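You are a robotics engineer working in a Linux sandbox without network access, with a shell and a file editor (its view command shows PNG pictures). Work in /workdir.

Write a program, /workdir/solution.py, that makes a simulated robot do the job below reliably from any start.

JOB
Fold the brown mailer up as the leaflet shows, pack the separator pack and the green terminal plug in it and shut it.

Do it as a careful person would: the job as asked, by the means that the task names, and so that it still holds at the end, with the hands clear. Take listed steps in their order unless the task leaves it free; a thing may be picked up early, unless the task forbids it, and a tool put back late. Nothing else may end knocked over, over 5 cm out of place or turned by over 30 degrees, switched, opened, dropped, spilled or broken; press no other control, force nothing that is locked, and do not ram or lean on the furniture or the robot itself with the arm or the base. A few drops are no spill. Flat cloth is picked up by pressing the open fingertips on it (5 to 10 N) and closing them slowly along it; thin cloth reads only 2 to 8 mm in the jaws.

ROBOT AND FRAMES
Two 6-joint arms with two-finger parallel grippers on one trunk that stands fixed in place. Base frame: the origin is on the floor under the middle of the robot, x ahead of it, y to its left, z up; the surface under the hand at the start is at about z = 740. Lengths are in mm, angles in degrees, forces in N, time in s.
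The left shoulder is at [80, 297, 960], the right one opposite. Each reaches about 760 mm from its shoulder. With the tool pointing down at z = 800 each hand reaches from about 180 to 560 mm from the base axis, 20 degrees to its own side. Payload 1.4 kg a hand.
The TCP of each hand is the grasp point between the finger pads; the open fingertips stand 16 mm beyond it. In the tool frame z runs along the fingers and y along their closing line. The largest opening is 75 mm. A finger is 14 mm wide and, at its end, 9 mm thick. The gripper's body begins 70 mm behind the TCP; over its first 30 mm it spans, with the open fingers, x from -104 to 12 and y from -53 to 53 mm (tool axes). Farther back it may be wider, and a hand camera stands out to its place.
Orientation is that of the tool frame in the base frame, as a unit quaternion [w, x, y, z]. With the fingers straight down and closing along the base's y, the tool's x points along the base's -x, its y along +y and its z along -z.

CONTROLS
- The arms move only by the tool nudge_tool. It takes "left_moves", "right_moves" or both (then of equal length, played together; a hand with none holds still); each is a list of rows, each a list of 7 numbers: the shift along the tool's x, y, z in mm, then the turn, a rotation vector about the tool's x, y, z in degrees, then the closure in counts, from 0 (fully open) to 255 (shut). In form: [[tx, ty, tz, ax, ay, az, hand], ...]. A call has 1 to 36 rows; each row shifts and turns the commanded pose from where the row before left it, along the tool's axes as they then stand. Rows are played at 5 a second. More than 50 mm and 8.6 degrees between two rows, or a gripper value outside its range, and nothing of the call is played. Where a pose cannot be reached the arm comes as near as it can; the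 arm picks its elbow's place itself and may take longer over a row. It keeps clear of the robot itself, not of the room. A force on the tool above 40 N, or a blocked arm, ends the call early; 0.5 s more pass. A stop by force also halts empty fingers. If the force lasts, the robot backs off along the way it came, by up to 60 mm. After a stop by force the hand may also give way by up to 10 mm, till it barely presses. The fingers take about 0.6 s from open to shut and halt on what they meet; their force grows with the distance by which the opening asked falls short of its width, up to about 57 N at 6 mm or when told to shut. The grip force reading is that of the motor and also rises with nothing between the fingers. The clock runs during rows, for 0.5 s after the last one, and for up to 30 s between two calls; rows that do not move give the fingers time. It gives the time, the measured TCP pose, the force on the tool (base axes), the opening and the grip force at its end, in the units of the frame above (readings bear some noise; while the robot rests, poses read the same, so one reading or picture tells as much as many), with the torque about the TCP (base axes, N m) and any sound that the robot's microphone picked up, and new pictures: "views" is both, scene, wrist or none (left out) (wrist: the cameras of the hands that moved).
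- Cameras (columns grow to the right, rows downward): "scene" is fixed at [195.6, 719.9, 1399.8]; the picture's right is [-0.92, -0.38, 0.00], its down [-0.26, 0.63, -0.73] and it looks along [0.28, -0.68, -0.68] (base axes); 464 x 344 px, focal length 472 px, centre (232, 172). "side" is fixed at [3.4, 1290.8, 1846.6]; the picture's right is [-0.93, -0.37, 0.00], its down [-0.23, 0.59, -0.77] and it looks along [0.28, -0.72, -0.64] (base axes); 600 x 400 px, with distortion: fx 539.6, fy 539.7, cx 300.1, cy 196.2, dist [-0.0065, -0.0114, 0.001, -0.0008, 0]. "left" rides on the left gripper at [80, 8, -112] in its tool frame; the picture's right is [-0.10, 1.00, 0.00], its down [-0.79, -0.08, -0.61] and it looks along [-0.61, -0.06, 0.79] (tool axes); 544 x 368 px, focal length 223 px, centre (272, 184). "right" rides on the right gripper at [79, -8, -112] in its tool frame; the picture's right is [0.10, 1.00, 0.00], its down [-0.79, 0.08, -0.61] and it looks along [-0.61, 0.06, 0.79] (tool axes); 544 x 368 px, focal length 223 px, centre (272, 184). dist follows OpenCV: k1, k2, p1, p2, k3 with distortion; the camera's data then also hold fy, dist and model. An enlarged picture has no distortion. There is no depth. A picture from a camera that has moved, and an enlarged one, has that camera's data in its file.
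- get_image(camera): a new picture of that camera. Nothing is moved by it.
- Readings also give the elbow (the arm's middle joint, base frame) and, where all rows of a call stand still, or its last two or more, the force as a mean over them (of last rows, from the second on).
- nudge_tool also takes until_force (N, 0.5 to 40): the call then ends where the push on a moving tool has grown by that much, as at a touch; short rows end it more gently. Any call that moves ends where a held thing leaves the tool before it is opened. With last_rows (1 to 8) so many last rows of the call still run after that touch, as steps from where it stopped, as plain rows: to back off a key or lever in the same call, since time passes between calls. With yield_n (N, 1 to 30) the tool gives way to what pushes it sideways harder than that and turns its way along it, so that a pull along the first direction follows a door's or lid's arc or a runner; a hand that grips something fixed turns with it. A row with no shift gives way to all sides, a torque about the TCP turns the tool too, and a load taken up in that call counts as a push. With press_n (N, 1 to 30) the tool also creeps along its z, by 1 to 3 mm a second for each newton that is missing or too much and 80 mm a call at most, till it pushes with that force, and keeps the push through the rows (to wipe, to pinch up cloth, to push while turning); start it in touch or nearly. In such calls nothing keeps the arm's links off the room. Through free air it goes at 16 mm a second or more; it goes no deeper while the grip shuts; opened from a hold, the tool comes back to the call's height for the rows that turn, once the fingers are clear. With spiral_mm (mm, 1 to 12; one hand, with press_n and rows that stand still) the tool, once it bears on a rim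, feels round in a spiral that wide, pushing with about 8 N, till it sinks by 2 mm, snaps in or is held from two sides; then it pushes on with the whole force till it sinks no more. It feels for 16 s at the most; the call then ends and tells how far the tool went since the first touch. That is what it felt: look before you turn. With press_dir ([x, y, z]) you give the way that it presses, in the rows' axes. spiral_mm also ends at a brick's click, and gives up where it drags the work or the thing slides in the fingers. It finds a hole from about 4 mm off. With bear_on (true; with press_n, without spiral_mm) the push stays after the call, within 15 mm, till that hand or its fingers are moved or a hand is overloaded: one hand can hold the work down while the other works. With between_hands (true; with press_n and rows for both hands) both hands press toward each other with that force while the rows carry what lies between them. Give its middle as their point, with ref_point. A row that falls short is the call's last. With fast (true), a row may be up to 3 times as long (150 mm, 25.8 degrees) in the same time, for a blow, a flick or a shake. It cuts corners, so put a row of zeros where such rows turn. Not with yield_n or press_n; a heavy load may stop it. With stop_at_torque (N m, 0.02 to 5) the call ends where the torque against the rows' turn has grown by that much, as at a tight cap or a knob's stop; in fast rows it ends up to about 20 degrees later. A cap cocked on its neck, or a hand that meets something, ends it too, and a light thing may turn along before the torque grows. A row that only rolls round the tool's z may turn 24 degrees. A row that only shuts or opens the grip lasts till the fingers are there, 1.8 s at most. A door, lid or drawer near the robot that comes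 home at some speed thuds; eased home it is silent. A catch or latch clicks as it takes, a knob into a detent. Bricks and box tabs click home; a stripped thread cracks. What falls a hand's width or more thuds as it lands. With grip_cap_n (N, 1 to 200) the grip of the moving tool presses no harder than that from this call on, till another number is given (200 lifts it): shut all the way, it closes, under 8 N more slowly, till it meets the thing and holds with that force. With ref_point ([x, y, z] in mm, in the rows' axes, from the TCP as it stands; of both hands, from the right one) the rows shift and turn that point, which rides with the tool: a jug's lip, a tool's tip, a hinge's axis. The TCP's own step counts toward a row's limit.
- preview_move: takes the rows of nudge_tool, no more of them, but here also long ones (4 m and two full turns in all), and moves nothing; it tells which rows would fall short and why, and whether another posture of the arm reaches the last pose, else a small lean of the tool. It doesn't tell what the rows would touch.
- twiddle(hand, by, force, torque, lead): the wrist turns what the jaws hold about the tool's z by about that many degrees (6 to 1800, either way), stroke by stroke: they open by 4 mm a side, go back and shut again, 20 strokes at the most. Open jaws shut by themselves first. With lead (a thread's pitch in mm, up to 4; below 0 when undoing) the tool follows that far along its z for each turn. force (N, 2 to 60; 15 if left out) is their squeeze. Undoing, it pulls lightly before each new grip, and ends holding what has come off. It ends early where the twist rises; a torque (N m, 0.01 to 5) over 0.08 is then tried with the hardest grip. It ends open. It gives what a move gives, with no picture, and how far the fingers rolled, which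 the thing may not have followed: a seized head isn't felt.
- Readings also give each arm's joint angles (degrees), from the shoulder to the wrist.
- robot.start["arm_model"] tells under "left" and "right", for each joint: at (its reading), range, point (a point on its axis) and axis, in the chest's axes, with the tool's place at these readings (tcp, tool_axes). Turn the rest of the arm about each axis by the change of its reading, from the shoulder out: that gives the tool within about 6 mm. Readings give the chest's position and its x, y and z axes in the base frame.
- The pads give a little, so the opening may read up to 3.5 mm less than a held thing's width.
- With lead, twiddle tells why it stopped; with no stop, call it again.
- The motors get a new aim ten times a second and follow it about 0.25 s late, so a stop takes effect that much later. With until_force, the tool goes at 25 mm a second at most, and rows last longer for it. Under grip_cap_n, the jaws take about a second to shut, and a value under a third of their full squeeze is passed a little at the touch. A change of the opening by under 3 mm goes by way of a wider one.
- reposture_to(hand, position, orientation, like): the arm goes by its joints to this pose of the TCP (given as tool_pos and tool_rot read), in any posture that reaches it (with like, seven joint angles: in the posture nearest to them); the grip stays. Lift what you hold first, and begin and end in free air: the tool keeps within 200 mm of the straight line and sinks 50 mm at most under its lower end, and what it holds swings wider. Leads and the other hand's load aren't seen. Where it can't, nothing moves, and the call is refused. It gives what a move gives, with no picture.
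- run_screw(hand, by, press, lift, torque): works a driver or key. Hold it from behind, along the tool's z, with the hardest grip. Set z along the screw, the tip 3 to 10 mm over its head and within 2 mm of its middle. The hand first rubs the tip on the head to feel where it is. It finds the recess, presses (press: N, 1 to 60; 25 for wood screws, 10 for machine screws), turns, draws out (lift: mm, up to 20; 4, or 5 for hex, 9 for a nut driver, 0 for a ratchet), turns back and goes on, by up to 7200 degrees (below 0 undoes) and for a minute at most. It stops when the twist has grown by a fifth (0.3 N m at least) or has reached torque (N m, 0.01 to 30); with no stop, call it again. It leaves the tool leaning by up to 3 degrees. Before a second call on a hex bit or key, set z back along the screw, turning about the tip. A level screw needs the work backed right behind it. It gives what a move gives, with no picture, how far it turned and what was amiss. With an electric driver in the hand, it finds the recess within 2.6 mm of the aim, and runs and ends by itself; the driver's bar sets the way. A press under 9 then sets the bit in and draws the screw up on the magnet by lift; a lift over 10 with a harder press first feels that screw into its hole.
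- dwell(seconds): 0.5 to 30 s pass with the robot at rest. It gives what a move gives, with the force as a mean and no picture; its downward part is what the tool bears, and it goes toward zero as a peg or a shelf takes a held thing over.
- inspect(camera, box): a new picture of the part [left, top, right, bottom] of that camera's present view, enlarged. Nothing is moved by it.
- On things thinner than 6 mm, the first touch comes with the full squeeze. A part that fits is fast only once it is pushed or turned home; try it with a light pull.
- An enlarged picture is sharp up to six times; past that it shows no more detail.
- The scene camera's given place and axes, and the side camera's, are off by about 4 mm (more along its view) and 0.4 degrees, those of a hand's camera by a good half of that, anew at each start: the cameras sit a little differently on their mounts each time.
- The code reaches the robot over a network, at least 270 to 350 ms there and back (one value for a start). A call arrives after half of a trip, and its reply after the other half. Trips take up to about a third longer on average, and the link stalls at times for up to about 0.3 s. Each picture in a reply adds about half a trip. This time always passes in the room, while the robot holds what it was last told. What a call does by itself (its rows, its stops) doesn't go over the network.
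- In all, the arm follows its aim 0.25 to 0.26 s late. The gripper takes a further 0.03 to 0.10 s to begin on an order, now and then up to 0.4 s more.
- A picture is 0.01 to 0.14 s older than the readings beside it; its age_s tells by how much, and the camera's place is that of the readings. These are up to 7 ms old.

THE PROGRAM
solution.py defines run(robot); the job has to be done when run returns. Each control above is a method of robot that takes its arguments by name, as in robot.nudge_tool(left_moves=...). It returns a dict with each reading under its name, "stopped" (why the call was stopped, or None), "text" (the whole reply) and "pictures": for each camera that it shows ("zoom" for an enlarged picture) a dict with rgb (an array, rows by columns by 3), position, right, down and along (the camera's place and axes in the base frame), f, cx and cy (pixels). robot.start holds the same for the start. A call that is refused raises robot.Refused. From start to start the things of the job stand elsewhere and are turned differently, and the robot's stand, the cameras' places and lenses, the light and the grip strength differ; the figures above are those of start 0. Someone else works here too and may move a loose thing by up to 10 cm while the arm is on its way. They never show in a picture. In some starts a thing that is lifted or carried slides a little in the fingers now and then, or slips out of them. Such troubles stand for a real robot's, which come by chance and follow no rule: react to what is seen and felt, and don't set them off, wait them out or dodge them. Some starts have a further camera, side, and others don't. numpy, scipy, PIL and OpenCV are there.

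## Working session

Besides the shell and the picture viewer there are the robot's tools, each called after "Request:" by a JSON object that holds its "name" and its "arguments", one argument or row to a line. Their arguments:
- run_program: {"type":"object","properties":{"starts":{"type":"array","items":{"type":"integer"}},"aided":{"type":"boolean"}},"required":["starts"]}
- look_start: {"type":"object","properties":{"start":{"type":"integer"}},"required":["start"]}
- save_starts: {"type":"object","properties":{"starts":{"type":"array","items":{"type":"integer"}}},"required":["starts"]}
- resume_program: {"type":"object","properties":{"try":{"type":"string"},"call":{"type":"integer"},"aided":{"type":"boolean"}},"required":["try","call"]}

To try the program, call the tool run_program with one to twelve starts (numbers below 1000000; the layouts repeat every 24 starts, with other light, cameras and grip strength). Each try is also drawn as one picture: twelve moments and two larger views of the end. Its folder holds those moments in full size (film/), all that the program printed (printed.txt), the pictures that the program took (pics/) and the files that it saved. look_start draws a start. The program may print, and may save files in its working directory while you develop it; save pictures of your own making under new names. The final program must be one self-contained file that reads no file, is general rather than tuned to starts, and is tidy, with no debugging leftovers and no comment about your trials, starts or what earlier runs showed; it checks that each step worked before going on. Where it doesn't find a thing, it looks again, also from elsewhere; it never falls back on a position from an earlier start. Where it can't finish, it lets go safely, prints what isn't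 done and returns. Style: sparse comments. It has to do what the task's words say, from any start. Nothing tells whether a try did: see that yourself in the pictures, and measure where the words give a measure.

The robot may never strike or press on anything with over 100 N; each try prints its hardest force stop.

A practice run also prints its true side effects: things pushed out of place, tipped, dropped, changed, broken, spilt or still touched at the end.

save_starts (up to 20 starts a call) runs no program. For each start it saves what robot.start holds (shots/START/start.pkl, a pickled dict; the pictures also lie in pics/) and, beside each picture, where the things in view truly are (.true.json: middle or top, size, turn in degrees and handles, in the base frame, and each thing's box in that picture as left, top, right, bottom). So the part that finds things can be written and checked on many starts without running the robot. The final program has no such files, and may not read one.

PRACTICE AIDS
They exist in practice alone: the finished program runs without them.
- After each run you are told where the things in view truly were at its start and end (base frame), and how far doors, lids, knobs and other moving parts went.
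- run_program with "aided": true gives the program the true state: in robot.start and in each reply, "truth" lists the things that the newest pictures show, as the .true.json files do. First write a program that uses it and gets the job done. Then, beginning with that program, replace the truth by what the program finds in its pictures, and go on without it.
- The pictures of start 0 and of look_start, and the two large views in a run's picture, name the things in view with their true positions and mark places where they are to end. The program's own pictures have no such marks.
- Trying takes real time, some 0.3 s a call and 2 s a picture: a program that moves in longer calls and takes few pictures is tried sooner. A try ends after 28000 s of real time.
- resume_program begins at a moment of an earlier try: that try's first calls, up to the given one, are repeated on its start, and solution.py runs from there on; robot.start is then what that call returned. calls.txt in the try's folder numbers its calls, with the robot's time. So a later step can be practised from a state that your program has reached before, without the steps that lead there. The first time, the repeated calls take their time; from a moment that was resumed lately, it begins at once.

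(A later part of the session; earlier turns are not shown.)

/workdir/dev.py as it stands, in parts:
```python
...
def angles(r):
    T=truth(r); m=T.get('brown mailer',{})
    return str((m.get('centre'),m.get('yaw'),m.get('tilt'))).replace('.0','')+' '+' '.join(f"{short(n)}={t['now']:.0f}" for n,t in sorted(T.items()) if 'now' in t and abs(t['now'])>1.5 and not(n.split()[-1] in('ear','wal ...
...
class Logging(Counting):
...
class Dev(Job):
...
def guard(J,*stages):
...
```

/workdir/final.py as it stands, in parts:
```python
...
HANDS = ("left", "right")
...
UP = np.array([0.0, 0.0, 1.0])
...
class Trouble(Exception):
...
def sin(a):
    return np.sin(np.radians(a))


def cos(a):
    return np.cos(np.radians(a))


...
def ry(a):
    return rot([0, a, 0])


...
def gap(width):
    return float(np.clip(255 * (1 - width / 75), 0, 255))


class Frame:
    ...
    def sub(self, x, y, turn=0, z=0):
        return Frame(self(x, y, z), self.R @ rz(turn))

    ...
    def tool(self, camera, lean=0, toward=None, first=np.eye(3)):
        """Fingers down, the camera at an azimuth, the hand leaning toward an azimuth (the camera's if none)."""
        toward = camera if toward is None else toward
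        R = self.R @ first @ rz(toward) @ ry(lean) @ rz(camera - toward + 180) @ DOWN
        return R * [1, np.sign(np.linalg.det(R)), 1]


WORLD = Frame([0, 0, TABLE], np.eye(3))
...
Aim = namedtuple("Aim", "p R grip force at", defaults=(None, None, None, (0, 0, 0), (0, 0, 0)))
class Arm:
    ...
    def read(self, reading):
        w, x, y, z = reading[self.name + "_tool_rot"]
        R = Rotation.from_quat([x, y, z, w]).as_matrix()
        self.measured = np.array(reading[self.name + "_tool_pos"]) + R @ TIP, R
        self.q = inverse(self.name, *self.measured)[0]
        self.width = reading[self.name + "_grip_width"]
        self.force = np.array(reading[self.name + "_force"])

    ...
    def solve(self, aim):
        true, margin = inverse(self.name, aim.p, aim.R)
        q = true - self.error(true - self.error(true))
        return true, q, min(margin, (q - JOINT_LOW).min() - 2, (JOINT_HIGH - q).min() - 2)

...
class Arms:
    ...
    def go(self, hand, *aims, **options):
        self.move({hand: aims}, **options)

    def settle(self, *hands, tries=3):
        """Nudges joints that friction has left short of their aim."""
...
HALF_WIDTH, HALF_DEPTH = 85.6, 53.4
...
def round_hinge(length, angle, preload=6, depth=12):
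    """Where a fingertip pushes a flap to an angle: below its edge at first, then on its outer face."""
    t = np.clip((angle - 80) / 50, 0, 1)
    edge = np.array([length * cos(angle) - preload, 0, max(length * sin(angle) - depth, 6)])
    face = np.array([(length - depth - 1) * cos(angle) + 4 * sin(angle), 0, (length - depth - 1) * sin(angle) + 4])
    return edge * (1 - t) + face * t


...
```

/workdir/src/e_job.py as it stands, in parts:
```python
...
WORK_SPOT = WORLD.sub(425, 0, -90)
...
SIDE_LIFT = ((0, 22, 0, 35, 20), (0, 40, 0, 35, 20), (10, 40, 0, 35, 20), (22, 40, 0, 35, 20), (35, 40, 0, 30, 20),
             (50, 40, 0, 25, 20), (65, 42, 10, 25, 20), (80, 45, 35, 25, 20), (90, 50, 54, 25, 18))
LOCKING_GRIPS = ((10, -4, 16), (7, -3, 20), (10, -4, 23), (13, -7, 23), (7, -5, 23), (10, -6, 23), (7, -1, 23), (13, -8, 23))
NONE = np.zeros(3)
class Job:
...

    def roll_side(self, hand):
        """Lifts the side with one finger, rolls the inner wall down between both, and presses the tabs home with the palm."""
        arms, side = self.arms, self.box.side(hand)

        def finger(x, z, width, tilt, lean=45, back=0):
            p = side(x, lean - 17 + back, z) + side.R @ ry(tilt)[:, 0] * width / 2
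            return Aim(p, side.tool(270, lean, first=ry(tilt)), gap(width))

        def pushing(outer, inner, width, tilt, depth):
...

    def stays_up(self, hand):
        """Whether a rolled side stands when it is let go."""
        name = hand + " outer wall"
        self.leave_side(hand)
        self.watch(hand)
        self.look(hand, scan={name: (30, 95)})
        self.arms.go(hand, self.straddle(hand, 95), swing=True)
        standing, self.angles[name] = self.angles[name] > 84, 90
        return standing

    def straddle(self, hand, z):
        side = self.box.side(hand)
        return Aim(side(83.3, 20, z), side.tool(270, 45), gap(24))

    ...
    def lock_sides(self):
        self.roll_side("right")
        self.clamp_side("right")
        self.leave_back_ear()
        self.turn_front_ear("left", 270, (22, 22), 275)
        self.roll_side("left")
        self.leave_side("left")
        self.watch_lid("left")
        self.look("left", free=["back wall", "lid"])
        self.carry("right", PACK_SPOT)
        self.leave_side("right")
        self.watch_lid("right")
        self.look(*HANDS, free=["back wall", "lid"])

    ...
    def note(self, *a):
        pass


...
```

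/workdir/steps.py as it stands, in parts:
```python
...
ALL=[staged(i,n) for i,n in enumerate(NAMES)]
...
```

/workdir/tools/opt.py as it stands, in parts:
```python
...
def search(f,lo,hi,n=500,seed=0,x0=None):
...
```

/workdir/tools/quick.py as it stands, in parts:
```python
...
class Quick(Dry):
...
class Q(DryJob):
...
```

View /workdir/runs/088_start114/film.png

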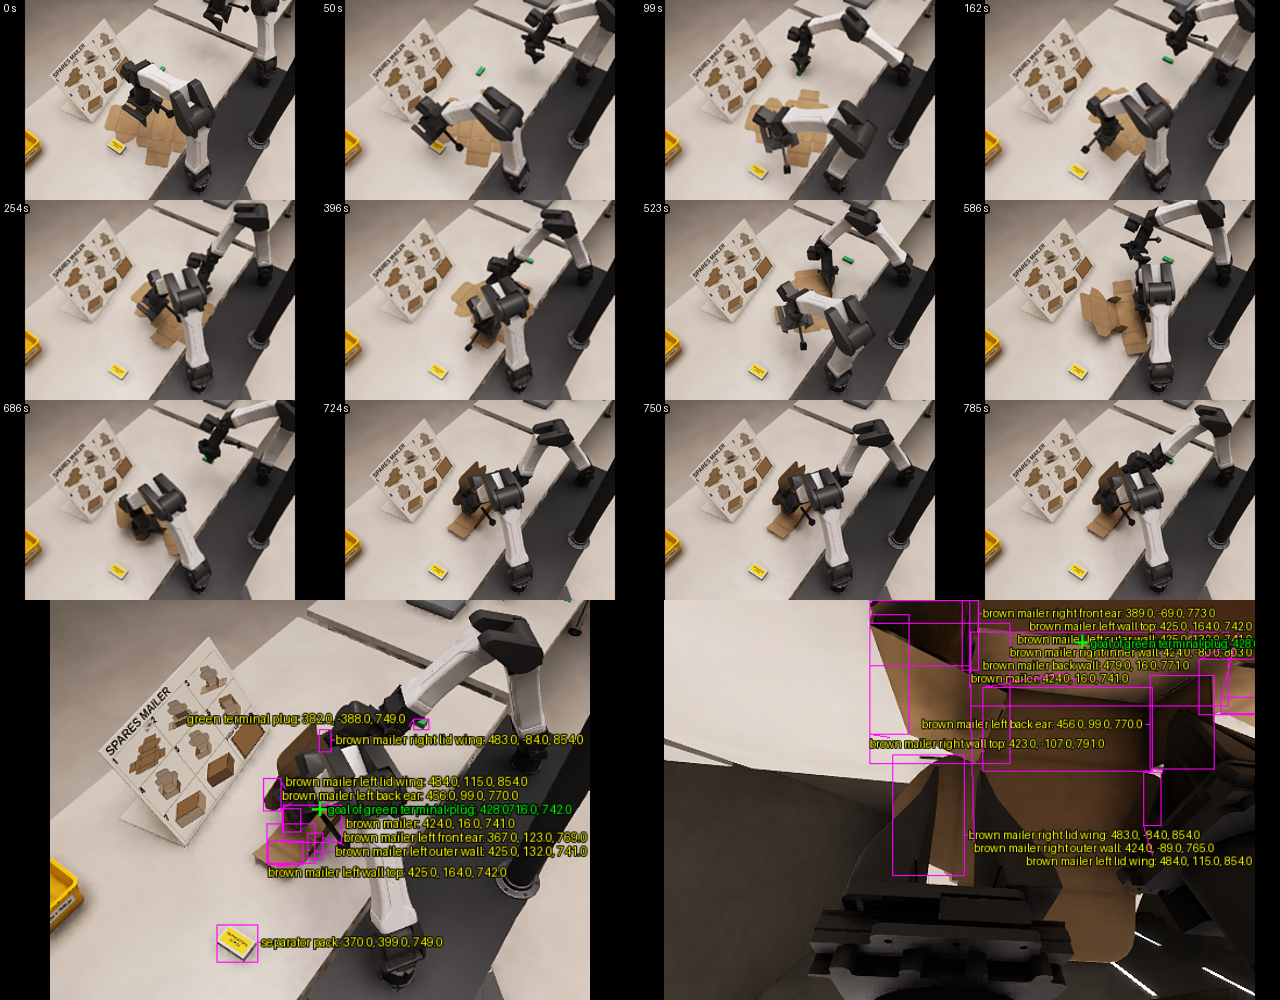

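```bash
cd /workdir && cat > tools/rolls.py <<'E'
import re,glob,sys,numpy as np
for f in sorted(glob.glob('runs/0[6-9]*/log.txt')):
    L=open(f).read().split('\n')
    try: i=next(k for k,l in enumerate(L) if l.startswith('MARK back'))
    except StopIteration: continue
    look=L[i-1]; m=re.search(r'err\[\s*(\S+)\s+(\S+?)\s*\] (\S+)',look); b=re.search(r'\(\[(\d+), (-?\d+)',look.split('|')[-1])
    if not(m and b): continue
    eu,ev=float(m[1]),float(m[2]); x0,y0=int(b[1]),int(b[2])
    out=[];side=[]
    for l in L[i+1:]:
        if l.startswith(('MARK','L')): break
        if l.strip().startswith(('narrow','pressed','over')):
            b=re.search(r'\(\[(\d+), (-?\d+)',l); e=re.search(r'er\[\s*(\S+)\s+(\S+)\s+(\S+?)\s*\]',l)
            if b and e: out.append((l.split()[0][0],eu+int(b[2])-y0+float(e[1]),ev-(int(b[1])-x0)+float(e[2]),float(e[3]),re.search(r'rwt=(\d+)',l)))
    n=sum(o[0]=='p' for o in out); p=[o for o in out if o[0]=='p'][:1]; q=[o for o in out if o[0]=='n']
    if p and q: print(f[5:-8].ljust(14),'presses',n,'narrow du,dv,dz %.0f %.0f %.0f'%q[0][1:4],'rwt',q[0][4] and q[0][4][1],'| press %.0f %.0f %.0f'%p[0][1:4],'err',eu,ev)
E
python3 tools/rolls.py | tail -90
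```

```text
074_start13    presses 6 narrow du,dv,dz -2 -8 4 rwt 48 | press -0 -14 -6 err -2.6 -3.1
074_start16    presses 1 narrow du,dv,dz -3 -3 2 rwt 49 | press -1 -7 -4 err -1.1 0.1
074_start5     presses 1 narrow du,dv,dz 0 -2 5 rwt 49 | press 2 -7 -3 err -1.1 0.3
080_start24    presses 17 narrow du,dv,dz -2 -9 1 rwt 49 | press -1 -11 4 err -3.1 -2.8
080_start25    presses 2 narrow du,dv,dz -0 -5 1 rwt 52 | press -1 -7 6 err -0.3 -1.7
080_start26    presses 2 narrow du,dv,dz -3 -5 4 rwt 50 | press -2 -6 7 err -2.2 -0.4
080_start31    presses 2 narrow du,dv,dz -2 -6 3 rwt 49 | press -1 -9 6 err -2.6 -0.4
080_start33    presses 2 narrow du,dv,dz -1 -6 3 rwt 52 | press -3 -8 5 err -1.7 -2.0
080_start37    presses 2 narrow du,dv,dz -2 -9 2 rwt 50 | press -1 -12 2 err -2.8 -3.7
080_start38    presses 2 narrow du,dv,dz -2 -6 -0 rwt 50 | press -2 -8 6 err -3.6 -2.8
080_start40    presses 2 narrow du,dv,dz -1 -4 2 rwt 51 | press -1 -4 7 err -1.8 0.9
080_start43    presses 2 narrow du,dv,dz 1 -5 5 rwt 49 | press 1 -6 6 err -0.1 -0.8
080_start45    presses 2 narrow du,dv,dz 1 -6 -0 rwt 50 | press 1 -9 5 err -0.1 -1.4
080_start47    presses 2 narrow du,dv,dz -2 -7 2 rwt 52 | press -2 -8 6 err -1.6 -1.4
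082_start27    presses 1 narrow du,dv,dz 1 -6 4 rwt 53 | press 1 -6 -0 err 0.5 -0.9
082_start28    presses 1 narrow du,dv,dz -2 -4 3 rwt 51 | press -1 -4 1 err 0.2 -0.8
082_start29    presses 1 narrow du,dv,dz -0 -5 1 rwt 49 | press 1 -6 -2 err -0.3 -0.4
082_start30    presses 1 narrow du,dv,dz 2 -4 2 rwt 52 | press 2 -5 -0 err 0.6 1.1
082_start32    presses 1 narrow du,dv,dz -2 -3 4 rwt 50 | press -1 -3 2 err -0.8 0.2
082_start34    presses 1 narrow du,dv,dz -2 -10 2 rwt 50 | press -0 -10 -0 err -2.4 -2.7
082_start36    presses 1 narrow du,dv,dz -0 -4 2 rwt 51 | press 1 -4 -0 err 0.4 -0.2
082_start39    presses 2 narrow du,dv,dz -1 -8 2 rwt 55 | press -1 -6 2 err -1.2 -2.0
082_start41    presses 1 narrow du,dv,dz -2 -7 1 rwt 49 | press -1 -6 1 err -2.5 -2.2
082_start42    presses 1 narrow du,dv,dz -5 -6 3 rwt 50 | press -4 -8 -1 err -3.2 -2.8
082_start44    presses 1 narrow du,dv,dz -0 -8 4 rwt 51 | press 1 -11 -4 err -1.0 -2.7
082_start46    presses 1 narrow du,dv,dz 1 -4 3 rwt 52 | press 2 -3 2 err 0.6 0.3
084_start37    presses 1 narrow du,dv,dz -1 -9 1 rwt 54 | press -1 -10 -3 err -3.1 -3.3
084_start41    presses 1 narrow du,dv,dz -1 -9 2 rwt 51 | press -0 -7 1 err -1.8 -1.7
084_start48    presses 2 narrow du,dv,dz -2 -9 2 rwt 50 | press -1 -8 -1 err -2.9 -2.6
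084_start49    presses 1 narrow du,dv,dz -2 -5 2 rwt 50 | press -1 -5 2 err -0.7 -1.3
084_start50    presses 2 narrow du,dv,dz -2 -8 1 rwt 50 | press -1 -7 1 err -1.3 -0.9
084_start55    presses 2 narrow du,dv,dz -1 -8 0 rwt 50 | press 1 -7 -1 err -3.0 -1.6
084_start57    presses 2 narrow du,dv,dz -1 -5 4 rwt 50 | press -1 -6 1 err -3.0 -1.8
084_start62    presses 1 narrow du,dv,dz -1 -11 2 rwt 51 | press 0 -11 -2 err -3.4 -2.8
084_start64    presses 1 narrow du,dv,dz -2 -4 3 rwt 52 | press -1 -4 -0 err -1.0 0.3
084_start67    presses 1 narrow du,dv,dz 1 -6 2 rwt 52 | press 2 -6 -1 err -1.2 -1.0
084_start71    presses 1 narrow du,dv,dz -1 -8 1 rwt 50 | press 0 -7 -1 err -2.4 -1.9
087_start11    presses 1 narrow du,dv,dz 0 -2 2 rwt 54 | press 0 -2 2 err -1.1 0.3
087_start36    presses 1 narrow du,dv,dz -0 -7 2 rwt 52 | press 1 -6 -1 err 0.4 -1.0
087_start59    presses 2 narrow du,dv,dz -0 -7 4 rwt 52 | press 0 -6 1 err -0.9 0.5
087_start83    presses 1 narrow du,dv,dz -1 -3 4 rwt 53 | press -0 -4 2 err -0.4 -0.2
088_start108   presses 1 narrow du,dv,dz -0 -5 3 rwt 52 | press 1 -6 -0 err -0.5 -1.6
088_start109   presses 1 narrow du,dv,dz -2 -9 2 rwt 49 | press -1 -10 -2 err -3.3 -3.7
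088_start110   presses 2 narrow du,dv,dz -0 -9 1 rwt 50 | press -0 -8 0 err -3.1 -3.3
088_start111   presses 1 narrow du,dv,dz -2 -8 2 rwt 51 | press -2 -8 1 err -1.0 -2.2
088_start112   presses 1 narrow du,dv,dz -1 -4 2 rwt 51 | press -0 -4 -0 err -1.6 -0.5
088_start113   presses 1 narrow du,dv,dz -2 -7 1 rwt 50 | press -0 -7 -0 err -2.2 -3.3
088_start114   presses 8 narrow du,dv,dz -4 -12 3 rwt 53 | press -3 -14 -2 err -2.4 -5.1
088_start115   presses 2 narrow du,dv,dz 0 -5 4 rwt 48 | press 2 -5 -0 err -2.0 -1.3
088_start116   presses 1 narrow du,dv,dz -1 -8 0 rwt 50 | press 1 -10 -4 err -1.9 -2.3
088_start117   presses 1 narrow du,dv,dz 1 -5 1 rwt 50 | press 3 -7 1 err -0.2 -1.0
088_start118   presses 1 narrow du,dv,dz -1 -5 1 rwt 51 | press 1 -4 3 err 0.3 -1.2
088_start119   presses 1 narrow du,dv,dz -1 -7 3 rwt 52 | press -0 -7 -0 err -2.2 -1.9
```

```bash
cd /workdir && cat > tools/rolls.py <<'E'
import re,glob,sys,numpy as np
pat=sys.argv[1] if len(sys.argv)>1 else '08[2-9]'
for f in sorted(glob.glob(f'runs/{pat}*/log.txt')):
    L=open(f).read().split('\n')
    try: i=next(k for k,l in enumerate(L) if l.startswith('MARK back'))
    except StopIteration: continue
    res=[]; cur=None; look=L[i-1]
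    for l in L[i+1:]:
        if l.startswith('MARK'): break
        if l.startswith('L'): look=l; cur=None; continue
        w=l.split()[:1]
        if w in(['narrow'],['pressed']):
            m=re.search(r'err\[\s*(\S+)\s+(\S+?)\s*\] (\S+)',look); b0=re.search(r'\(\[(\d+), (-?\d+)',look.split('|')[-1])
            h='l' if look.split()[1]=='l' else 'r'
            b=re.search(r'\(\[(\d+), (-?\d+)',l); e=re.search('e'+h+r'\[\s*(\S+)\s+(\S+)\s+(\S+?)\s*\]',l)
            if not(m and b0 and b and e): continue
            if cur is None: cur=[h,0,None]; res.append(cur)
            if w==['pressed']:
                cur[1]+=1
                if cur[2] is None: cur[2]=(float(m[1])+int(b[2])-int(b0[2])+float(e[1]),float(m[2])-(int(b[1])-int(b0[1]))+float(e[2]))
    print(f[5:-8].ljust(13),' | '.join('%s n=%d du %.0f dv %.0f'%(h,n,*d) for h,n,d in res if d))
E
python3 tools/rolls.py
```

```text
082_start27   r n=1 du 1 dv -6 | l n=1 du -1 dv -4
082_start28   r n=1 du -1 dv -4 | l n=2 du 2 dv -2
082_start29   r n=1 du 1 dv -6 | l n=1 du 0 dv -5
082_start30   r n=1 du 2 dv -5 | l n=1 du 0 dv -5
082_start32   r n=1 du -1 dv -3 | l n=1 du 2 dv -2
082_start34   r n=1 du -0 dv -10 | l n=1 du 0 dv -2
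082_start36   r n=1 du 1 dv -4 | l n=1 du 1 dv -4
082_start39   r n=2 du -1 dv -6 | l n=1 du 0 dv -3
082_start41   r n=1 du -1 dv -6 | l n=1 du -2 dv -1
082_start42   r n=1 du -4 dv -8 | l n=1 du 0 dv -3
082_start44   r n=1 du 1 dv -11 | l n=1 du 1 dv -2
082_start46   r n=1 du 2 dv -3 | l n=1 du 1 dv -2
084_start37   r n=1 du -1 dv -10 | l n=1 du 1 dv -3
084_start41   r n=1 du -0 dv -7 | l n=1 du -1 dv -2
084_start48   r n=2 du -1 dv -8 | l n=1 du 1 dv -1
084_start49   r n=1 du -1 dv -5 | l n=1 du 1 dv -3
084_start50   r n=2 du -1 dv -7 | l n=1 du -1 dv -3
084_start55   r n=2 du 1 dv -7 | l n=1 du -2 dv -2
084_start57   r n=2 du -1 dv -6 | l n=1 du 2 dv -0
084_start62   r n=1 du 0 dv -11 | l n=1 du -2 dv -4
084_start64   r n=1 du -1 dv -4 | l n=1 du -1 dv -4
084_start67   r n=1 du 2 dv -6 | l n=1 du 0 dv -3
084_start71   r n=1 du 0 dv -7 | l n=1 du 1 dv -0
087_start11   r n=1 du 0 dv -2 | l n=2 du -0 dv -3
087_start36   r n=1 du 1 dv -6 | l n=1 du 0 dv -6
087_start59   r n=2 du 0 dv -6 | l n=1 du 0 dv -6
087_start83   r n=1 du -0 dv -4 | l n=1 du 0 dv -4
088_start108  r n=1 du 1 dv -6 | l n=1 du 0 dv -4
088_start109  r n=1 du -1 dv -10 | l n=1 du 0 dv -3
088_start110  r n=2 du -0 dv -8 | l n=1 du -1 dv -2
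088_start111  r n=1 du -2 dv -8 | l n=1 du 1 dv -4
088_start112  r n=1 du -0 dv -4 | l n=1 du -1 dv -4
088_start113  r n=1 du -0 dv -7 | l n=1 du 0 dv -3
088_start114  r n=8 du -3 dv -14
088_start115  r n=2 du 2 dv -5 | l n=1 du -0 dv -2
088_start116  r n=1 du 1 dv -10 | l n=1 du 1 dv -4
088_start117  r n=1 du 3 dv -7 | l n=1 du 2 dv -6
088_start118  r n=1 du 1 dv -4 | l n=1 du -1 dv -5
088_start119  r n=1 du -0 dv -7 | l n=1 du 1 dv -4
```

```bash
cd /workdir && cp -r src src_088 && python3 - <<'E'
p='src/e_job.py'; s=open(p).read()
old=s[s.index('    def roll_side(self, hand):'):s.index('    def straddle(self, hand, z):')]
new='''    def roll_side(self, hand, give=0):
        """Lifts the side with one finger, rolls the inner wall down between both, and presses the tabs home with the palm."""
        arms = self.arms

        def finger(x, z, width, tilt, lean=45, back=0):
            side = self.box.side(hand)
            p = side(x, lean - 17 + back, z) + side.R @ ry(tilt)[:, 0] * width / 2
            return Aim(p, side.tool(270, lean, first=ry(tilt)), gap(width))

        def pushing(outer, inner, width, tilt, depth):
            x, _, z = round_hinge(58.2, outer + inner, 6, depth)
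            return finger(HALF_WIDTH + 65 * cos(outer) + x, max(65 * sin(outer) + z, 7), width, tilt)
        arms.go(hand, finger(225, 80, 0, 35), swing=True)
        arms.go(hand, finger(225, 18, 0, 35), finger(225, 7, 0, 35), wait=1)
        lift = [pushing(*stage) for stage in SIDE_LIFT] + [pushing(90, 65, 54, 25, 16)]
        for _ in range(3):
            arms.heard = ""
            arms.go(hand, *lift[:-1], step=10)
            self.note("up")
            arms.go(hand, lift[-1], pushing(90, 90, 52, 22, 14), finger(44, 48, 44, 14, 50), finger(47, 37, 41, 6, 55),
                    finger(48, 33, 40, 3, 57), step=10, wait=1, slippery=True)
            self.note("over")
            arms.settle(hand, tries=2)
            arms.go(hand, finger(59.5, 30, 30, 0, 57), finger(72.5, 27, 18, -3, 57), finger(80, 24, 10, -4, 57, 4 + give),
                    step=8, wait=3, slippery=True)
            self.note("narrow")
            for width, tilt, force, back in LOCKING_GRIPS:
                high, low = (finger(78 - tilt / 2, z, width, tilt, 57, back + give) for z in (19, 11))
                stroke = [low._replace(force=-8 * UP)] * 5 + [low._replace(force=-force * UP)] * 7 + [high]
                arms.go(hand, *[aim._replace(at=low.R @ [0, 0, -88]) for aim in stroke], step=4, wait=2, slippery=True)
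                self.note("pressed", width, force)
                if "click" in arms.heard:
                    break
            arms.go(hand, finger(80, 20, 13, -4, 57, 4), finger(72, 32, 24, -2, 55), step=8, wait=2, slippery=True)
            self.angles.update({f"{hand} {name}": 90 for name in ("outer wall", "wall top", "inner wall", "front ear", "back ear")})
            if "click" in arms.heard or self.stays_up(hand):
                return
            lift = [finger(*stage) for stage in SIDE_CATCH]
        raise Trouble(f"the tabs of the {hand} wall did not go home")

'''+old[old.index('    def stays_up'):]
s=s.replace(old,new)
s=s.replace('''LOCKING_GRIPS = ((10, -4, 16), (7, -3, 20), (10, -4, 23), (13, -7, 23), (7, -5, 23), (10, -6, 23), (7, -1, 23), (13, -8, 23))''',
'''SIDE_CATCH = ((100, 112, 70, 35), (108, 100, 70, 35), (108, 68, 70, 35), (78, 73, 70, 35), (63, 81, 70, 35), (41, 80, 64, 32))
LOCKING_GRIPS = ((10, -4, 16, 5), (7, -3, 20, 6), (10, -4, 23, 10), (13, -7, 23, 7), (7, -5, 23, 13), (10, -6, 23, 2), (7, -1, 23, 9),
                 (13, -8, 23, 12))''')
s=s.replace('''        self.roll_side("right")
''','''        self.roll_side("right", give=3)
''')
open(p,'w').write(s)
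E
sed -n 1,22p src/e_job.py; sed -n 120,160p dev.py; cat tools/quick.py | head -40
```

```text
# ---------------------------------------------------------------- the job

SURVEY = ((190, 0, 130, 270, 10, None), (140, 60, 80, 270, 30, None), (140, -10, 70, 270, 25, 0), (125, 20, 70, 240, 0, None),
          (130, 0, 70, 305, 0, None), (155, 30, 140, 0, 0, None), (130, -60, 80, 0, 25, None), (155, 60, 90, 22, 10, 0),
          (200, 110, 120, 315, 30, None))
VANTAGES = ((240, 20, 200, 270, 5), (330, 110, 200, 270, 10), (280, 70, 190, 350, 5), (300, 70, 190, 195, 5), (165, 20, 200, 300, 20))
FLAT_SPOT = WORLD.sub(312, 0, -90)
TURN_SPOT = WORLD.sub(314, -5, -118)
PASS_SPOT = WORLD.sub(347, -15, -135)
CREASE_SPOT = WORLD.sub(388, -25, -135)
BEND_SPOT = WORLD.sub(355, 35, -45)
PACK_SPOT = WORLD.sub(395, 0, -90)
TUCK_SPOT = WORLD.sub(475, -80, -38)
WORK_SPOT = WORLD.sub(425, 0, -90)
EAR_SPOT = (21, 22)
SIDE_LIFT = ((0, 22, 0, 35, 20), (0, 40, 0, 35, 20), (10, 40, 0, 35, 20), (22, 40, 0, 35, 20), (35, 40, 0, 30, 20),
             (50, 40, 0, 25, 20), (65, 42, 10, 25, 20), (80, 45, 35, 25, 20), (90, 50, 54, 25, 18))
SIDE_CATCH = ((100, 112, 70, 35), (108, 100, 70, 35), (108, 68, 70, 35), (78, 73, 70, 35), (63, 81, 70, 35), (41, 80, 64, 32))
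LOCKING_GRIPS = ((10, -4, 16, 5), (7, -3, 20, 6), (10, -4, 23, 10), (13, -7, 23, 7), (7, -5, 23, 13), (10, -6, 23, 2), (7, -1, 23, 9),
                 (13, -8, 23, 12))
NONE = np.zeros(3)
        except Exception as e:
            end=f"BUG {repr(e)[:300]} {[f'{f.name}:{f.lineno}' for f in traceback.extract_tb(e.__traceback__)[1:]]}"
        print(end,'call',J.robot.n,'t',J.robot.t,angles(J.robot.last))
    print(end[:60])
exec(open('/workdir/steps.py').read())
def retruth(J):
    "after a resume: take the state from the truth"
    r=J.robot.get_image(camera='scene'); T=truth(r)
    for h in HANDS: T.update(truth(J.robot.get_image(camera=h)))
    r={'truth':list(T.values())}; J.box=J.M(r); J.angles.update({n:t['now'] for n,t in T.items() if 'now' in t}); print('START',angles(r))
import os; os.chdir('/workdir')
src=open('tools/dry.py').read(); exec(src)
import time
# quick kinematic pass without clearance clouds
class Quick(Dry):
    def nudge_tool(s,**k):
        for h in HANDS:
            for r in k.get(h+'_moves',[]):
                assert np.linalg.norm(r[:3])<=50 and np.linalg.norm(r[3:6])<=8.6 and len(k[h+'_moves'])<=36
                p,R,_=s.state[h]; s.state[h]=[p+R@r[:3],R@rot(r[3:6]),r[6]]
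        return s.reply()
class Q(DryJob):
    def find_flat(s,*h): return 200,.9
    def look(s,*h,scan={},free=(),least=0):
        if 'tuck flap' in scan or 'lid' in scan: return Fit(200,.9,0,s.box,s.angles)
        return DryJob.look(s,*h,scan=scan,free=free)
    def views(s,*h): return []
exec(open('tools/lay.py').read())
for st in (2,7,16):
    J=Q(Quick(22)); L=layout(st); J.box=L['brown mailer']; J.places={i:WORLD.sub(390,y) for i,y in zip(ITEMS,(390,-390))}
    J.note=lambda *a: print(*a[:4]) if a and (a[0] in ('l','r') or isinstance(a[0],Exception)) else None
    t=time.time(); J.lay_out(); print(st,time.time()-t)
J.note=lambda *a:None
J.lift_flaps(); J.crease_back_ears(); J.raise_walls(); J.lock_sides()
J.robot.min_width=30; J.angles.update({"lid":0,"tuck flap":0})
find_item=lambda v,item,floor=0,most=0: J.box.sub(item.spot,0,90) if floor else J.places[item]
J.pack(); J.robot.min_width=0; J.fold_wings(); J.bend_tuck(); J.tuck_in(True); J.tuck_in(False); print('ok')
```

```bash
cd /workdir && python3 - <<'E'
p='src/e_job.py'; s=open(p).read()
s=s.replace("(80, 45, 35, 25, 20), (90, 50, 54, 25, 18))","(80, 45, 35, 25, 20), (90, 50, 54, 25, 18), (90, 65, 54, 25, 16))")
s=s.replace("lift = [pushing(*stage) for stage in SIDE_LIFT] + [pushing(90, 65, 54, 25, 16)]","lift = [pushing(*stage) for stage in SIDE_LIFT]")
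s=s.replace("arms.go(hand, *lift[:-1], step=10)","arms.go(hand, *lift, step=10, slippery=True)")
s=s.replace("""arms.go(hand, lift[-1], pushing(90, 90, 52, 22, 14), finger(44, 48, 44, 14, 50), finger(47, 37, 41, 6, 55),
                    finger(48, 33, 40, 3, 57), step=10, wait=1, slippery=True)""","""arms.go(hand, pushing(90, 90, 52, 22, 14), finger(44, 48, 44, 14, 50), finger(47, 37, 41, 6, 55), finger(48, 33, 40, 3, 57),
                    step=10, wait=1, slippery=True)""")
open(p,'w').write(s)
E
cat steps.py; cat > drv3.py <<'E'
exec(open('/workdir/dev.py').read())
GRIPS=LOCKING_GRIPS
class Sab(Dev):
    n=0
    def roll_side(s,hand,**k):
        s.n=0; return Dev.roll_side(s,hand,**k)
    def note(s,*a):
        if a and a[0]=='narrow':
            s.n+=1; globals()['LOCKING_GRIPS']=() if s.n==1 else GRIPS
        Dev.note(s,*a)
def run(robot):
    J=Sab(Logging(robot)); J.robot.last=robot.start; guard(J,*ALL)
E
python3 tools/quick.py | tail -5
cat > /tmp/t.py <<'E'
import os; os.chdir('/workdir')
s=open('tools/quick.py').read(); s=s[:s.index('for st in')]; exec(s)
J=Q(Quick(22)); J.box=WORK_SPOT
for h in HANDS:
  for dx in(-15,0,10):
    for dy in(-15,15):
      J.box=WORLD.sub(420+dx,10+dy,-90); side=J.box.side(h)
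      def finger(x, z, width, tilt, lean=45, back=0):
            p = side(x, lean - 17 + back, z) + side.R @ ry(tilt)[:, 0] * width / 2
            return Aim(p, side.tool(270, lean, first=ry(tilt)), gap(width))
      print(h,dx,dy,[round(J.arms[h].solve(finger(*st))[2]) for st in SIDE_CATCH],[round(J.arms[h].solve(finger(78-t/2,11,w,t,57,b+3))[2]) for w,t,f,b in LOCKING_GRIPS])
E
python3 /tmp/t.py
```

```text
def staged(i,name):
    def f(J):
        J.cam='scene' if i>=5 and name!='pack' else None
        STAGES[i][0](J) if name!='survey' else J.survey()
        if name=='survey': J.M=Map(J.box,J.robot.start); print('SURVEY',J.box.origin-J.M.T.origin)
        J.mark(name)
    f.__name__=name; return f
NAMES='survey clear slid pried ears back box pack wings tuck shut'.split()
ALL=[staged(i,n) for i,n in enumerate(NAMES)]
def after(name): return ALL[NAMES.index(name)+1:]
r (138+60j) (99-103j) -171
r (138-60j) (54-67j) 18
r (215+0j) (206-12j) -7
16 1.4097585678100586
ok
left -15 -15 [28, 27, 26, 28, 30, 34] [44, 44, 45, 45, 46, 44, 44, 46]
left -15 15 [26, 26, 25, 26, 27, 30] [39, 39, 40, 40, 41, 39, 39, 41]
left 0 -15 [31, 30, 30, 32, 33, 37] [47, 47, 48, 48, 49, 47, 47, 49]
left 0 15 [30, 29, 28, 30, 31, 34] [42, 42, 43, 43, 44, 42, 42, 44]
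left 10 -15 [34, 33, 32, 34, 36, 39] [49, 49, 50, 50, 51, 49, 49, 50]
left 10 15 [32, 32, 31, 32, 33, 36] [44, 44, 45, 45, 46, 44, 44, 46]
right -15 -15 [27, 26, 26, 28, 29, 33] [42, 42, 43, 43, 44, 42, 42, 45]
right -15 15 [29, 28, 28, 30, 32, 36] [48, 48, 48, 47, 49, 47, 47, 47]
right 0 -15 [31, 30, 29, 31, 32, 36] [45, 45, 46, 46, 47, 45, 45, 47]
right 0 15 [33, 32, 31, 34, 35, 39] [50, 50, 50, 48, 50, 48, 50, 48]
right 10 -15 [33, 32, 32, 33, 35, 38] [47, 47, 48, 48, 49, 47, 47, 50]
right 10 15 [35, 34, 33, 36, 38, 42] [51, 51, 51, 49, 51, 49, 52, 49]
```

```bash
cd /workdir && cp drv3.py solution.py
```

```text
(no output)
```

Request:
{"name": "run_program", "arguments": {
  "starts": [114,37,110,62],
  "aided": true
}}

```text
start 114: the program ran to its end; ended at 1372 s after 1010 calls; force stops 1, the hardest at 40 N; side effects: none; picture: runs/089_start114/film.png
truly, at the start (base frame, mm): brown mailer middle [347.0, 98.0, 741.0], turned -65.0 degrees; separator pack middle [449.0, 315.0, 750.0], turned -180.0 degrees; brown mailer inside top [351.0, 99.0, 742.0], turned -65.0 degrees; green terminal plug middle [551.0, -166.0, 749.0], turned 94.0 degrees; brown mailer left outer wall middle [298.0, 202.0, 741.0], turned to 0.0 degrees (shut 90.0, open 0.0); brown mailer left back ear middle [375.0, 229.0, 741.0], turned to 0.0 degrees (shut 90.0, open 0.0); brown mailer left wall top middle [284.0, 231.0, 741.0], turned to 0.0 degrees (shut 90.0, open 0.0); brown mailer left inner wall middle [270.0, 260.0, 741.0], turned to 0.0 degrees (shut 90.0, open 0.0); brown mailer left front ear middle [228.0, 159.0, 741.0], turned to -0.0 degrees (shut 90.0, open 0.0); brown mailer back wall middle [423.0, 134.0, 741.0], turned to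 -0.0 degrees (shut 90.0, open 0.0); brown mailer left lid wing middle [455.0, 260.0, 741.0], turned to -0.0 degrees (shut 90.0, open 0.0); brown mailer front wall middle [272.0, 62.0, 741.0], turned to -0.0 degrees (shut 90.0, open 0.0); brown mailer lid middle [497.0, 169.0, 741.0], turned to -0.0 degrees (shut 90.0, open 0.0); brown mailer right back ear middle [467.0, 36.0, 741.0], turned to 0.0 degrees (shut 90.0, open 0.0); brown mailer right outer wall middle [397.0, -7.0, 741.0], turned to -0.0 degrees (shut 90.0, open 0.0); brown mailer tuck flap middle [569.0, 203.0, 741.0], turned to 0.0 degrees (shut 90.0, open 0.0)
truly, at the end (base frame, mm): brown mailer middle [463.0, -72.0, 741.0], turned -32.0 degrees; separator pack middle [444.0, -57.0, 751.0], turned -122.0 degrees; brown mailer inside top [465.0, -68.0, 742.0], turned -32.0 degrees; green terminal plug middle [490.0, -85.0, 751.0], turned 60.0 degrees; brown mailer left wall top middle [391.0, -28.0, 801.0], turned to 85.4 degrees (shut 90.0, open 0.0); brown mailer left lid wing middle [400.0, -32.0, 777.0], turned to 98.3 degrees (shut 90.0, open 0.0); brown mailer left outer wall middle [390.0, -27.0, 771.0], turned to 89.6 degrees (shut 90.0, open 0.0); brown mailer left inner wall middle [394.0, -30.0, 772.0], turned to 93.9 degrees (shut 90.0, open 0.0); brown mailer left back ear middle [407.0, -2.0, 770.0], turned to 89.5 degrees (shut 90.0, open 0.0); brown mailer left front ear middle [376.0, -53.0, 769.0], turned to 89.5 degrees (shut 90.0, open 0.0); brown mailer front wall middle [435.0, -117.0, 771.0], turned to 91.3 degrees (shut 90.0, open 0.0); brown mailer tuck flap middle [436.0, -115.0, 770.0], turned to 86.7 degrees (shut 90.0, open 0.0); brown mailer right front ear middle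 [519.0, -141.0, 769.0], turned to 89.5 degrees (shut 90.0, open 0.0); brown mailer lid middle [464.0, -70.0, 799.0], turned to 92.8 degrees (shut 90.0, open 0.0); brown mailer right wall top middle [534.0, -116.0, 801.0], turned to 84.7 degrees (shut 90.0, open 0.0); brown mailer right lid wing middle [529.0, -110.0, 777.0], turned to 93.7 degrees (shut 90.0, open 0.0)
truly, parts that move: brown mailer left outer wall turns from 90 (shut) to 0 (open) degrees: 0 at the start, -0.2 to 90.5 on the way, 89.6 at the end; brown mailer left back ear turns from 90 (shut) to 0 (open) degrees: 0 at the start, 0 to 172 on the way, 89.5 at the end; brown mailer left wall top turns from 90 (shut) to 0 (open) degrees: 0 at the start, 0 to 88.4 on the way, 85.4 at the end; brown mailer left inner wall turns from 90 (shut) to 0 (open) degrees: 0 at the start, -0.4 to 129.5 on the way, 93.9 at the end; brown mailer left front ear turns from 90 (shut) to 0 (open) degrees: -0 at the start, -10.3 to 166.9 on the way, 89.5 at the end; brown mailer back wall turns from 90 (shut) to 0 (open) degrees: -0 at the start, -0.4 to 90.1 on the way, 89.2 at the end; brown mailer left lid wing turns from 90 (shut) to 0 (open) degrees: -0 at the start, -0 to 165.2 on the way, 98.3 at the end; brown mailer front wall turns from 90 (shut) to 0 (open) degrees: -0 at the start, -0 to 146 on the way, 91.3 at the end
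END

start 37: the program ran to its end; ended at 1360 s after 947 calls; force stops 0; side effects: none; picture: runs/089_start37/film.png
truly, at the start (base frame, mm): brown mailer middle [311.0, 144.0, 741.0], turned -92.0 degrees; separator pack middle [467.0, 443.0, 749.0], turned -107.0 degrees; brown mailer inside top [315.0, 144.0, 742.0], turned -92.0 degrees; green terminal plug middle [278.0, -158.0, 749.0], turned 115.0 degrees; brown mailer right wall top middle [306.0, -4.0, 741.0], turned to 0.0 degrees (shut 90.0, open 0.0); brown mailer right outer wall middle [307.0, 28.0, 741.0], turned to -0.0 degrees (shut 90.0, open 0.0); brown mailer right inner wall middle [305.0, -36.0, 741.0], turned to 0.0 degrees (shut 90.0, open 0.0); brown mailer right front ear middle [225.0, 40.0, 741.0], turned to -0.0 degrees (shut 90.0, open 0.0); brown mailer right back ear middle [389.0, 35.0, 741.0], turned to 0.0 degrees (shut 90.0, open 0.0); brown mailer front wall middle [228.0, 147.0, 741.0], turned to 0.0 degrees (shut 90.0, open 0.0); brown mailer back wall middle [394.0, 142.0, 741.0], turned to -0.0 degrees (shut 90.0, open 0.0); brown mailer right lid wing middle [474.0, 39.0, 741.0], turned to 0.0 degrees (shut 90.0, open 0.0); brown mailer lid middle [477.0, 139.0, 741.0], turned to -0.0 degrees (shut 90.0, open 0.0); brown mailer left front ear middle [233.0, 254.0, 741.0], turned to -0.0 degrees (shut 90.0, open 0.0); brown mailer left outer wall middle [315.0, 260.0, 741.0], turned to -0.0 degrees (shut 90.0, open 0.0); brown mailer left back ear middle [396.0, 248.0, 741.0], turned to 0.0 degrees (shut 90.0, open 0.0)
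truly, at the end (base frame, mm): brown mailer middle [491.0, -106.0, 741.0], turned -36.0 degrees; separator pack middle [470.0, -96.0, 751.0], turned -125.0 degrees; brown mailer inside top [493.0, -103.0, 742.0], turned -36.0 degrees; green terminal plug middle [510.0, -129.0, 751.0], turned 55.0 degrees; brown mailer left wall top middle [423.0, -57.0, 801.0], turned to 85.4 degrees (shut 90.0, open 0.0); brown mailer left lid wing middle [429.0, -60.0, 777.0], turned to 89.9 degrees (shut 90.0, open 0.0); brown mailer left outer wall middle [421.0, -56.0, 771.0], turned to 89.6 degrees (shut 90.0, open 0.0); brown mailer left inner wall middle [425.0, -59.0, 772.0], turned to 93.9 degrees (shut 90.0, open 0.0); brown mailer left back ear middle [441.0, -33.0, 770.0], turned to 89.5 degrees (shut 90.0, open 0.0); brown mailer front wall middle [460.0, -149.0, 771.0], turned to 91.3 degrees (shut 90.0, open 0.0); brown mailer tuck flap middle [461.0, -148.0, 770.0], turned to 86.5 degrees (shut 90.0, open 0.0); brown mailer left front ear middle [406.0, -81.0, 769.0], turned to 89.5 degrees (shut 90.0, open 0.0); brown mailer right front ear middle [542.0, -179.0, 769.0], turned to 89.5 degrees (shut 90.0, open 0.0); brown mailer lid middle [492.0, -105.0, 799.0], turned to 92.9 degrees (shut 90.0, open 0.0); brown mailer right wall top middle [559.0, -155.0, 801.0], turned to 85.7 degrees (shut 90.0, open 0.0); brown mailer right lid wing middle [555.0, -150.0, 777.0], turned to 90.0 degrees (shut 90.0, open 0.0)
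truly, parts that move: brown mailer right wall top turns from 90 (shut) to 0 (open) degrees: 0 at the start, 0 to 89.3 on the way, 85.7 at the end; brown mailer right outer wall turns from 90 (shut) to 0 (open) degrees: -0 at the start, -0.6 to 90.4 on the way, 89.6 at the end; brown mailer right inner wall turns from 90 (shut) to 0 (open) degrees: 0 at the start, -0.1 to 129.1 on the way, 93.5 at the end; brown mailer right front ear turns from 90 (shut) to 0 (open) degrees: -0 at the start, -11.2 to 160.6 on the way, 89.5 at the end; brown mailer right back ear turns from 90 (shut) to 0 (open) degrees: 0 at the start, 0 to 171.1 on the way, 89.5 at the end; brown mailer front wall turns from 90 (shut) to 0 (open) degrees: 0 at the start, 0 to 146.4 on the way, 91.3 at the end; brown mailer back wall turns from 90 (shut) to 0 (open) degrees: -0 at the start, -0.2 to 91.3 on the way, 89.3 at the end; brown mailer right lid wing turns from 90 (shut) to 0 (open) degrees: 0 at the start, 0 to 151.4 on the way, 90 at the end
END

start 110: the program ran to its end; ended at 1322 s after 939 calls; force stops 0; side effects: none; picture: runs/089_start110/film.png
truly, at the start (base frame, mm): brown mailer middle [349.0, 155.0, 741.0], turned -113.0 degrees; separator pack middle [586.0, 331.0, 749.0], turned 3.0 degrees; brown mailer inside top [352.0, 153.0, 742.0], turned -113.0 degrees; green terminal plug middle [217.0, -340.0, 749.0], turned -13.0 degrees; brown mailer left front ear middle [315.0, 285.0, 741.0], turned to -0.0 degrees (shut 90.0, open 0.0); brown mailer left inner wall middle [419.0, 321.0, 741.0], turned to 0.0 degrees (shut 90.0, open 0.0); brown mailer left wall top middle [407.0, 291.0, 741.0], turned to 0.0 degrees (shut 90.0, open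 0.0); brown mailer left outer wall middle [394.0, 262.0, 741.0], turned to -0.0 degrees (shut 90.0, open 0.0); brown mailer front wall middle [272.0, 187.0, 741.0], turned to 0.0 degrees (shut 90.0, open 0.0); brown mailer left back ear middle [466.0, 221.0, 741.0], turned to 0.0 degrees (shut 90.0, open 0.0)
truly, at the end (base frame, mm): brown mailer middle [484.0, -87.0, 741.0], turned -34.0 degrees; separator pack middle [456.0, -67.0, 751.0], turned 51.0 degrees; brown mailer inside top [486.0, -84.0, 742.0], turned -34.0 degrees; green terminal plug middle [501.0, -101.0, 751.0], turned 57.0 degrees; brown mailer left wall top middle [415.0, -40.0, 801.0], turned to 86.2 degrees (shut 90.0, open 0.0); brown mailer left lid wing middle [422.0, -44.0, 777.0], turned to 94.8 degrees (shut 90.0, open 0.0); brown mailer left outer wall middle [413.0, -39.0, 771.0], turned to 89.6 degrees (shut 90.0, open 0.0); brown mailer left inner wall middle [417.0, -42.0, 772.0], turned to 93.1 degrees (shut 90.0, open 0.0); brown mailer left back ear middle [432.0, -15.0, 769.0], turned to 89.5 degrees (shut 90.0, open 0.0); brown mailer left front ear middle [398.0, -65.0, 769.0], turned to 89.5 degrees (shut 90.0, open 0.0); brown mailer front wall middle [454.0, -131.0, 771.0], turned to 90.5 degrees (shut 90.0, open 0.0); brown mailer tuck flap middle [455.0, -129.0, 770.0], turned to 87.4 degrees (shut 90.0, open 0.0); brown mailer right front ear middle [536.0, -159.0, 769.0], turned to 89.5 degrees (shut 90.0, open 0.0); brown mailer lid middle [485.0, -86.0, 799.0], turned to 92.1 degrees (shut 90.0, open 0.0); brown mailer right wall top middle [553.0, -134.0, 801.0], turned to 84.9 degrees (shut 90.0, open 0.0); brown mailer right lid wing middle [547.0, -129.0, 777.0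], turned to 94.7 degrees (shut 90.0, open 0.0)
truly, parts that move: brown mailer left front ear turns from 90 (shut) to 0 (open) degrees: -0 at the start, -10.1 to 166.8 on the way, 89.5 at the end; brown mailer left inner wall turns from 90 (shut) to 0 (open) degrees: 0 at the start, -0.5 to 128.8 on the way, 93.1 at the end; brown mailer left wall top turns from 90 (shut) to 0 (open) degrees: 0 at the start, 0 to 88.1 on the way, 86.2 at the end; brown mailer left outer wall turns from 90 (shut) to 0 (open) degrees: -0 at the start, -0.5 to 90.6 on the way, 89.6 at the end; brown mailer front wall turns from 90 (shut) to 0 (open) degrees: 0 at the start, 0 to 145.9 on the way, 90.5 at the end; brown mailer left back ear turns from 90 (shut) to 0 (open) degrees: 0 at the start, 0 to 172 on the way, 89.5 at the end; brown mailer right inner wall turns from 90 (shut) to 0 (open) degrees: 0 at the start, -0.1 to 129.1 on the way, 94.3 at the end; brown mailer right wall top turns from 90 (shut) to 0 (open) degrees: 0 at the start, 0 to 87.5 on the way, 84.9 at the end
END

start 62: the program ran to its end; ended at 1473 s after 983 calls; force stops 0; side effects: none; picture: runs/089_start62/film.png
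truly, at the start (base frame, mm): brown mailer middle [349.0, 155.0, 741.0], turned -113.0 degrees; separator pack middle [586.0, 331.0, 749.0], turned 3.0 degrees; brown mailer inside top [352.0, 153.0, 742.0], turned -113.0 degrees; green terminal plug middle [217.0, -340.0, 749.0], turned -13.0 degrees; brown mailer left front ear middle [315.0, 285.0, 741.0], turned to -0.0 degrees (shut 90.0, open 0.0); brown mailer front wall middle [272.0, 187.0, 741.0], turned to 0.0 degrees (shut 90.0, open 0.0); brown mailer left outer wall middle [394.0, 262.0, 741.0], turned to -0.0 degrees (shut 90.0, open 0.0); brown mailer left wall top middle [407.0, 291.0, 741.0], turned to 0.0 degrees (shut 90.0, open 0.0); brown mailer left inner wall middle [419.0, 321.0, 741.0], turned to 0.0 degrees (shut 90.0, open 0.0); brown mailer left back ear middle [466.0, 221.0, 741.0], turned to 0.0 degrees (shut 90.0, open 0.0); brown mailer right front ear middle [232.0, 88.0, 741.0], turned to -0.0 degrees (shut 90.0, open 0.0); brown mailer back wall middle [426.0, 122.0, 741.0], turned to -0.0 degrees (shut 90.0, open 0.0); brown mailer right outer wall middle [304.0, 48.0, 741.0], turned to -0.0 degrees (shut 90.0, open 0.0); brown mailer right wall top middle [291.0, 18.0, 741.0], turned to 0.0 degrees (shut 90.0, open 0.0); brown mailer right back ear middle [383.0, 25.0, 741.0], turned to 0.0 degrees (shut 90.0, open 0.0); brown mailer left lid wing middle [542.0, 182.0, 741.0], turned to 0.0 degrees (shut 90.0, open 0.0)
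truly, at the end (base frame, mm): brown mailer middle [479.0, -85.0, 741.0], turned -36.0 degrees; separator pack middle [456.0, -66.0, 751.0], turned 49.0 degrees; green terminal plug middle [496.0, -104.0, 751.0], turned 56.0 degrees; brown mailer left wall top middle [412.0, -36.0, 801.0], turned to 86.9 degrees (shut 90.0, open 0.0); brown mailer left lid wing middle [419.0, -39.0, 777.0], turned to 93.1 degrees (shut 90.0, open 0.0); brown mailer left outer wall middle [410.0, -34.0, 771.0], turned to 89.6 degrees (shut 90.0, open 0.0); brown mailer left inner wall middle [414.0, -37.0, 772.0], turned to 92.4 degrees (shut 90.0, open 0.0); brown mailer left back ear middle [430.0, -11.0, 770.0], turned to 89.5 degrees (shut 90.0, open 0.0); brown mailer left front ear middle [394.0, -59.0, 769.0], turned to 89.5 degrees (shut 90.0, open 0.0); brown mailer front wall middle [448.0, -128.0, 771.0], turned to 91.3 degrees (shut 90.0, open 0.0); brown mailer tuck flap middle [449.0, -126.0, 770.0], turned to 86.6 degrees (shut 90.0, open 0.0); brown mailer right front ear middle [529.0, -158.0, 769.0], turned to 89.5 degrees (shut 90.0, open 0.0); brown mailer right wall top middle [547.0, -135.0, 801.0], turned to 84.2 degrees (shut 90.0, open 0.0); brown mailer lid middle [480.0, -84.0, 799.0], turned to 92.9 degrees (shut 90.0, open 0.0); brown mailer right lid wing middle [541.0, -129.0, 777.0], turned to 93.7 degrees (shut 90.0, open 0.0); brown mailer right inner wall middle [544.0, -133.0, 772.0], turned to 95.1 degrees (shut 90.0, open 0.0)
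truly, parts that move: brown mailer left front ear turns from 90 (shut) to 0 (open) degrees: -0 at the start, -10 to 165 on the way, 89.5 at the end; brown mailer front wall turns from 90 (shut) to 0 (open) degrees: 0 at the start, 0 to 145.9 on the way, 91.3 at the end; brown mailer left outer wall turns from 90 (shut) to 0 (open) degrees: -0 at the start, -0.4 to 90.5 on the way, 89.6 at the end; brown mailer left wall top turns from 90 (shut) to 0 (open) degrees: 0 at the start, 0 to 88.9 on the way, 86.9 at the end; brown mailer left inner wall turns from 90 (shut) to 0 (open) degrees: 0 at the start, -0.5 to 128.6 on the way, 92.4 at the end; brown mailer left back ear turns from 90 (shut) to 0 (open) degrees: 0 at the start, 0 to 172 on the way, 89.5 at the end; brown mailer right front ear turns from 90 (shut) to 0 (open) degrees: -0 at the start, -10 to 159 on the way, 89.5 at the end; brown mailer back wall turns from 90 (shut) to 0 (open) degrees: -0 at the start, -0.4 to 90.4 on the way, 89.3 at the end
END
```

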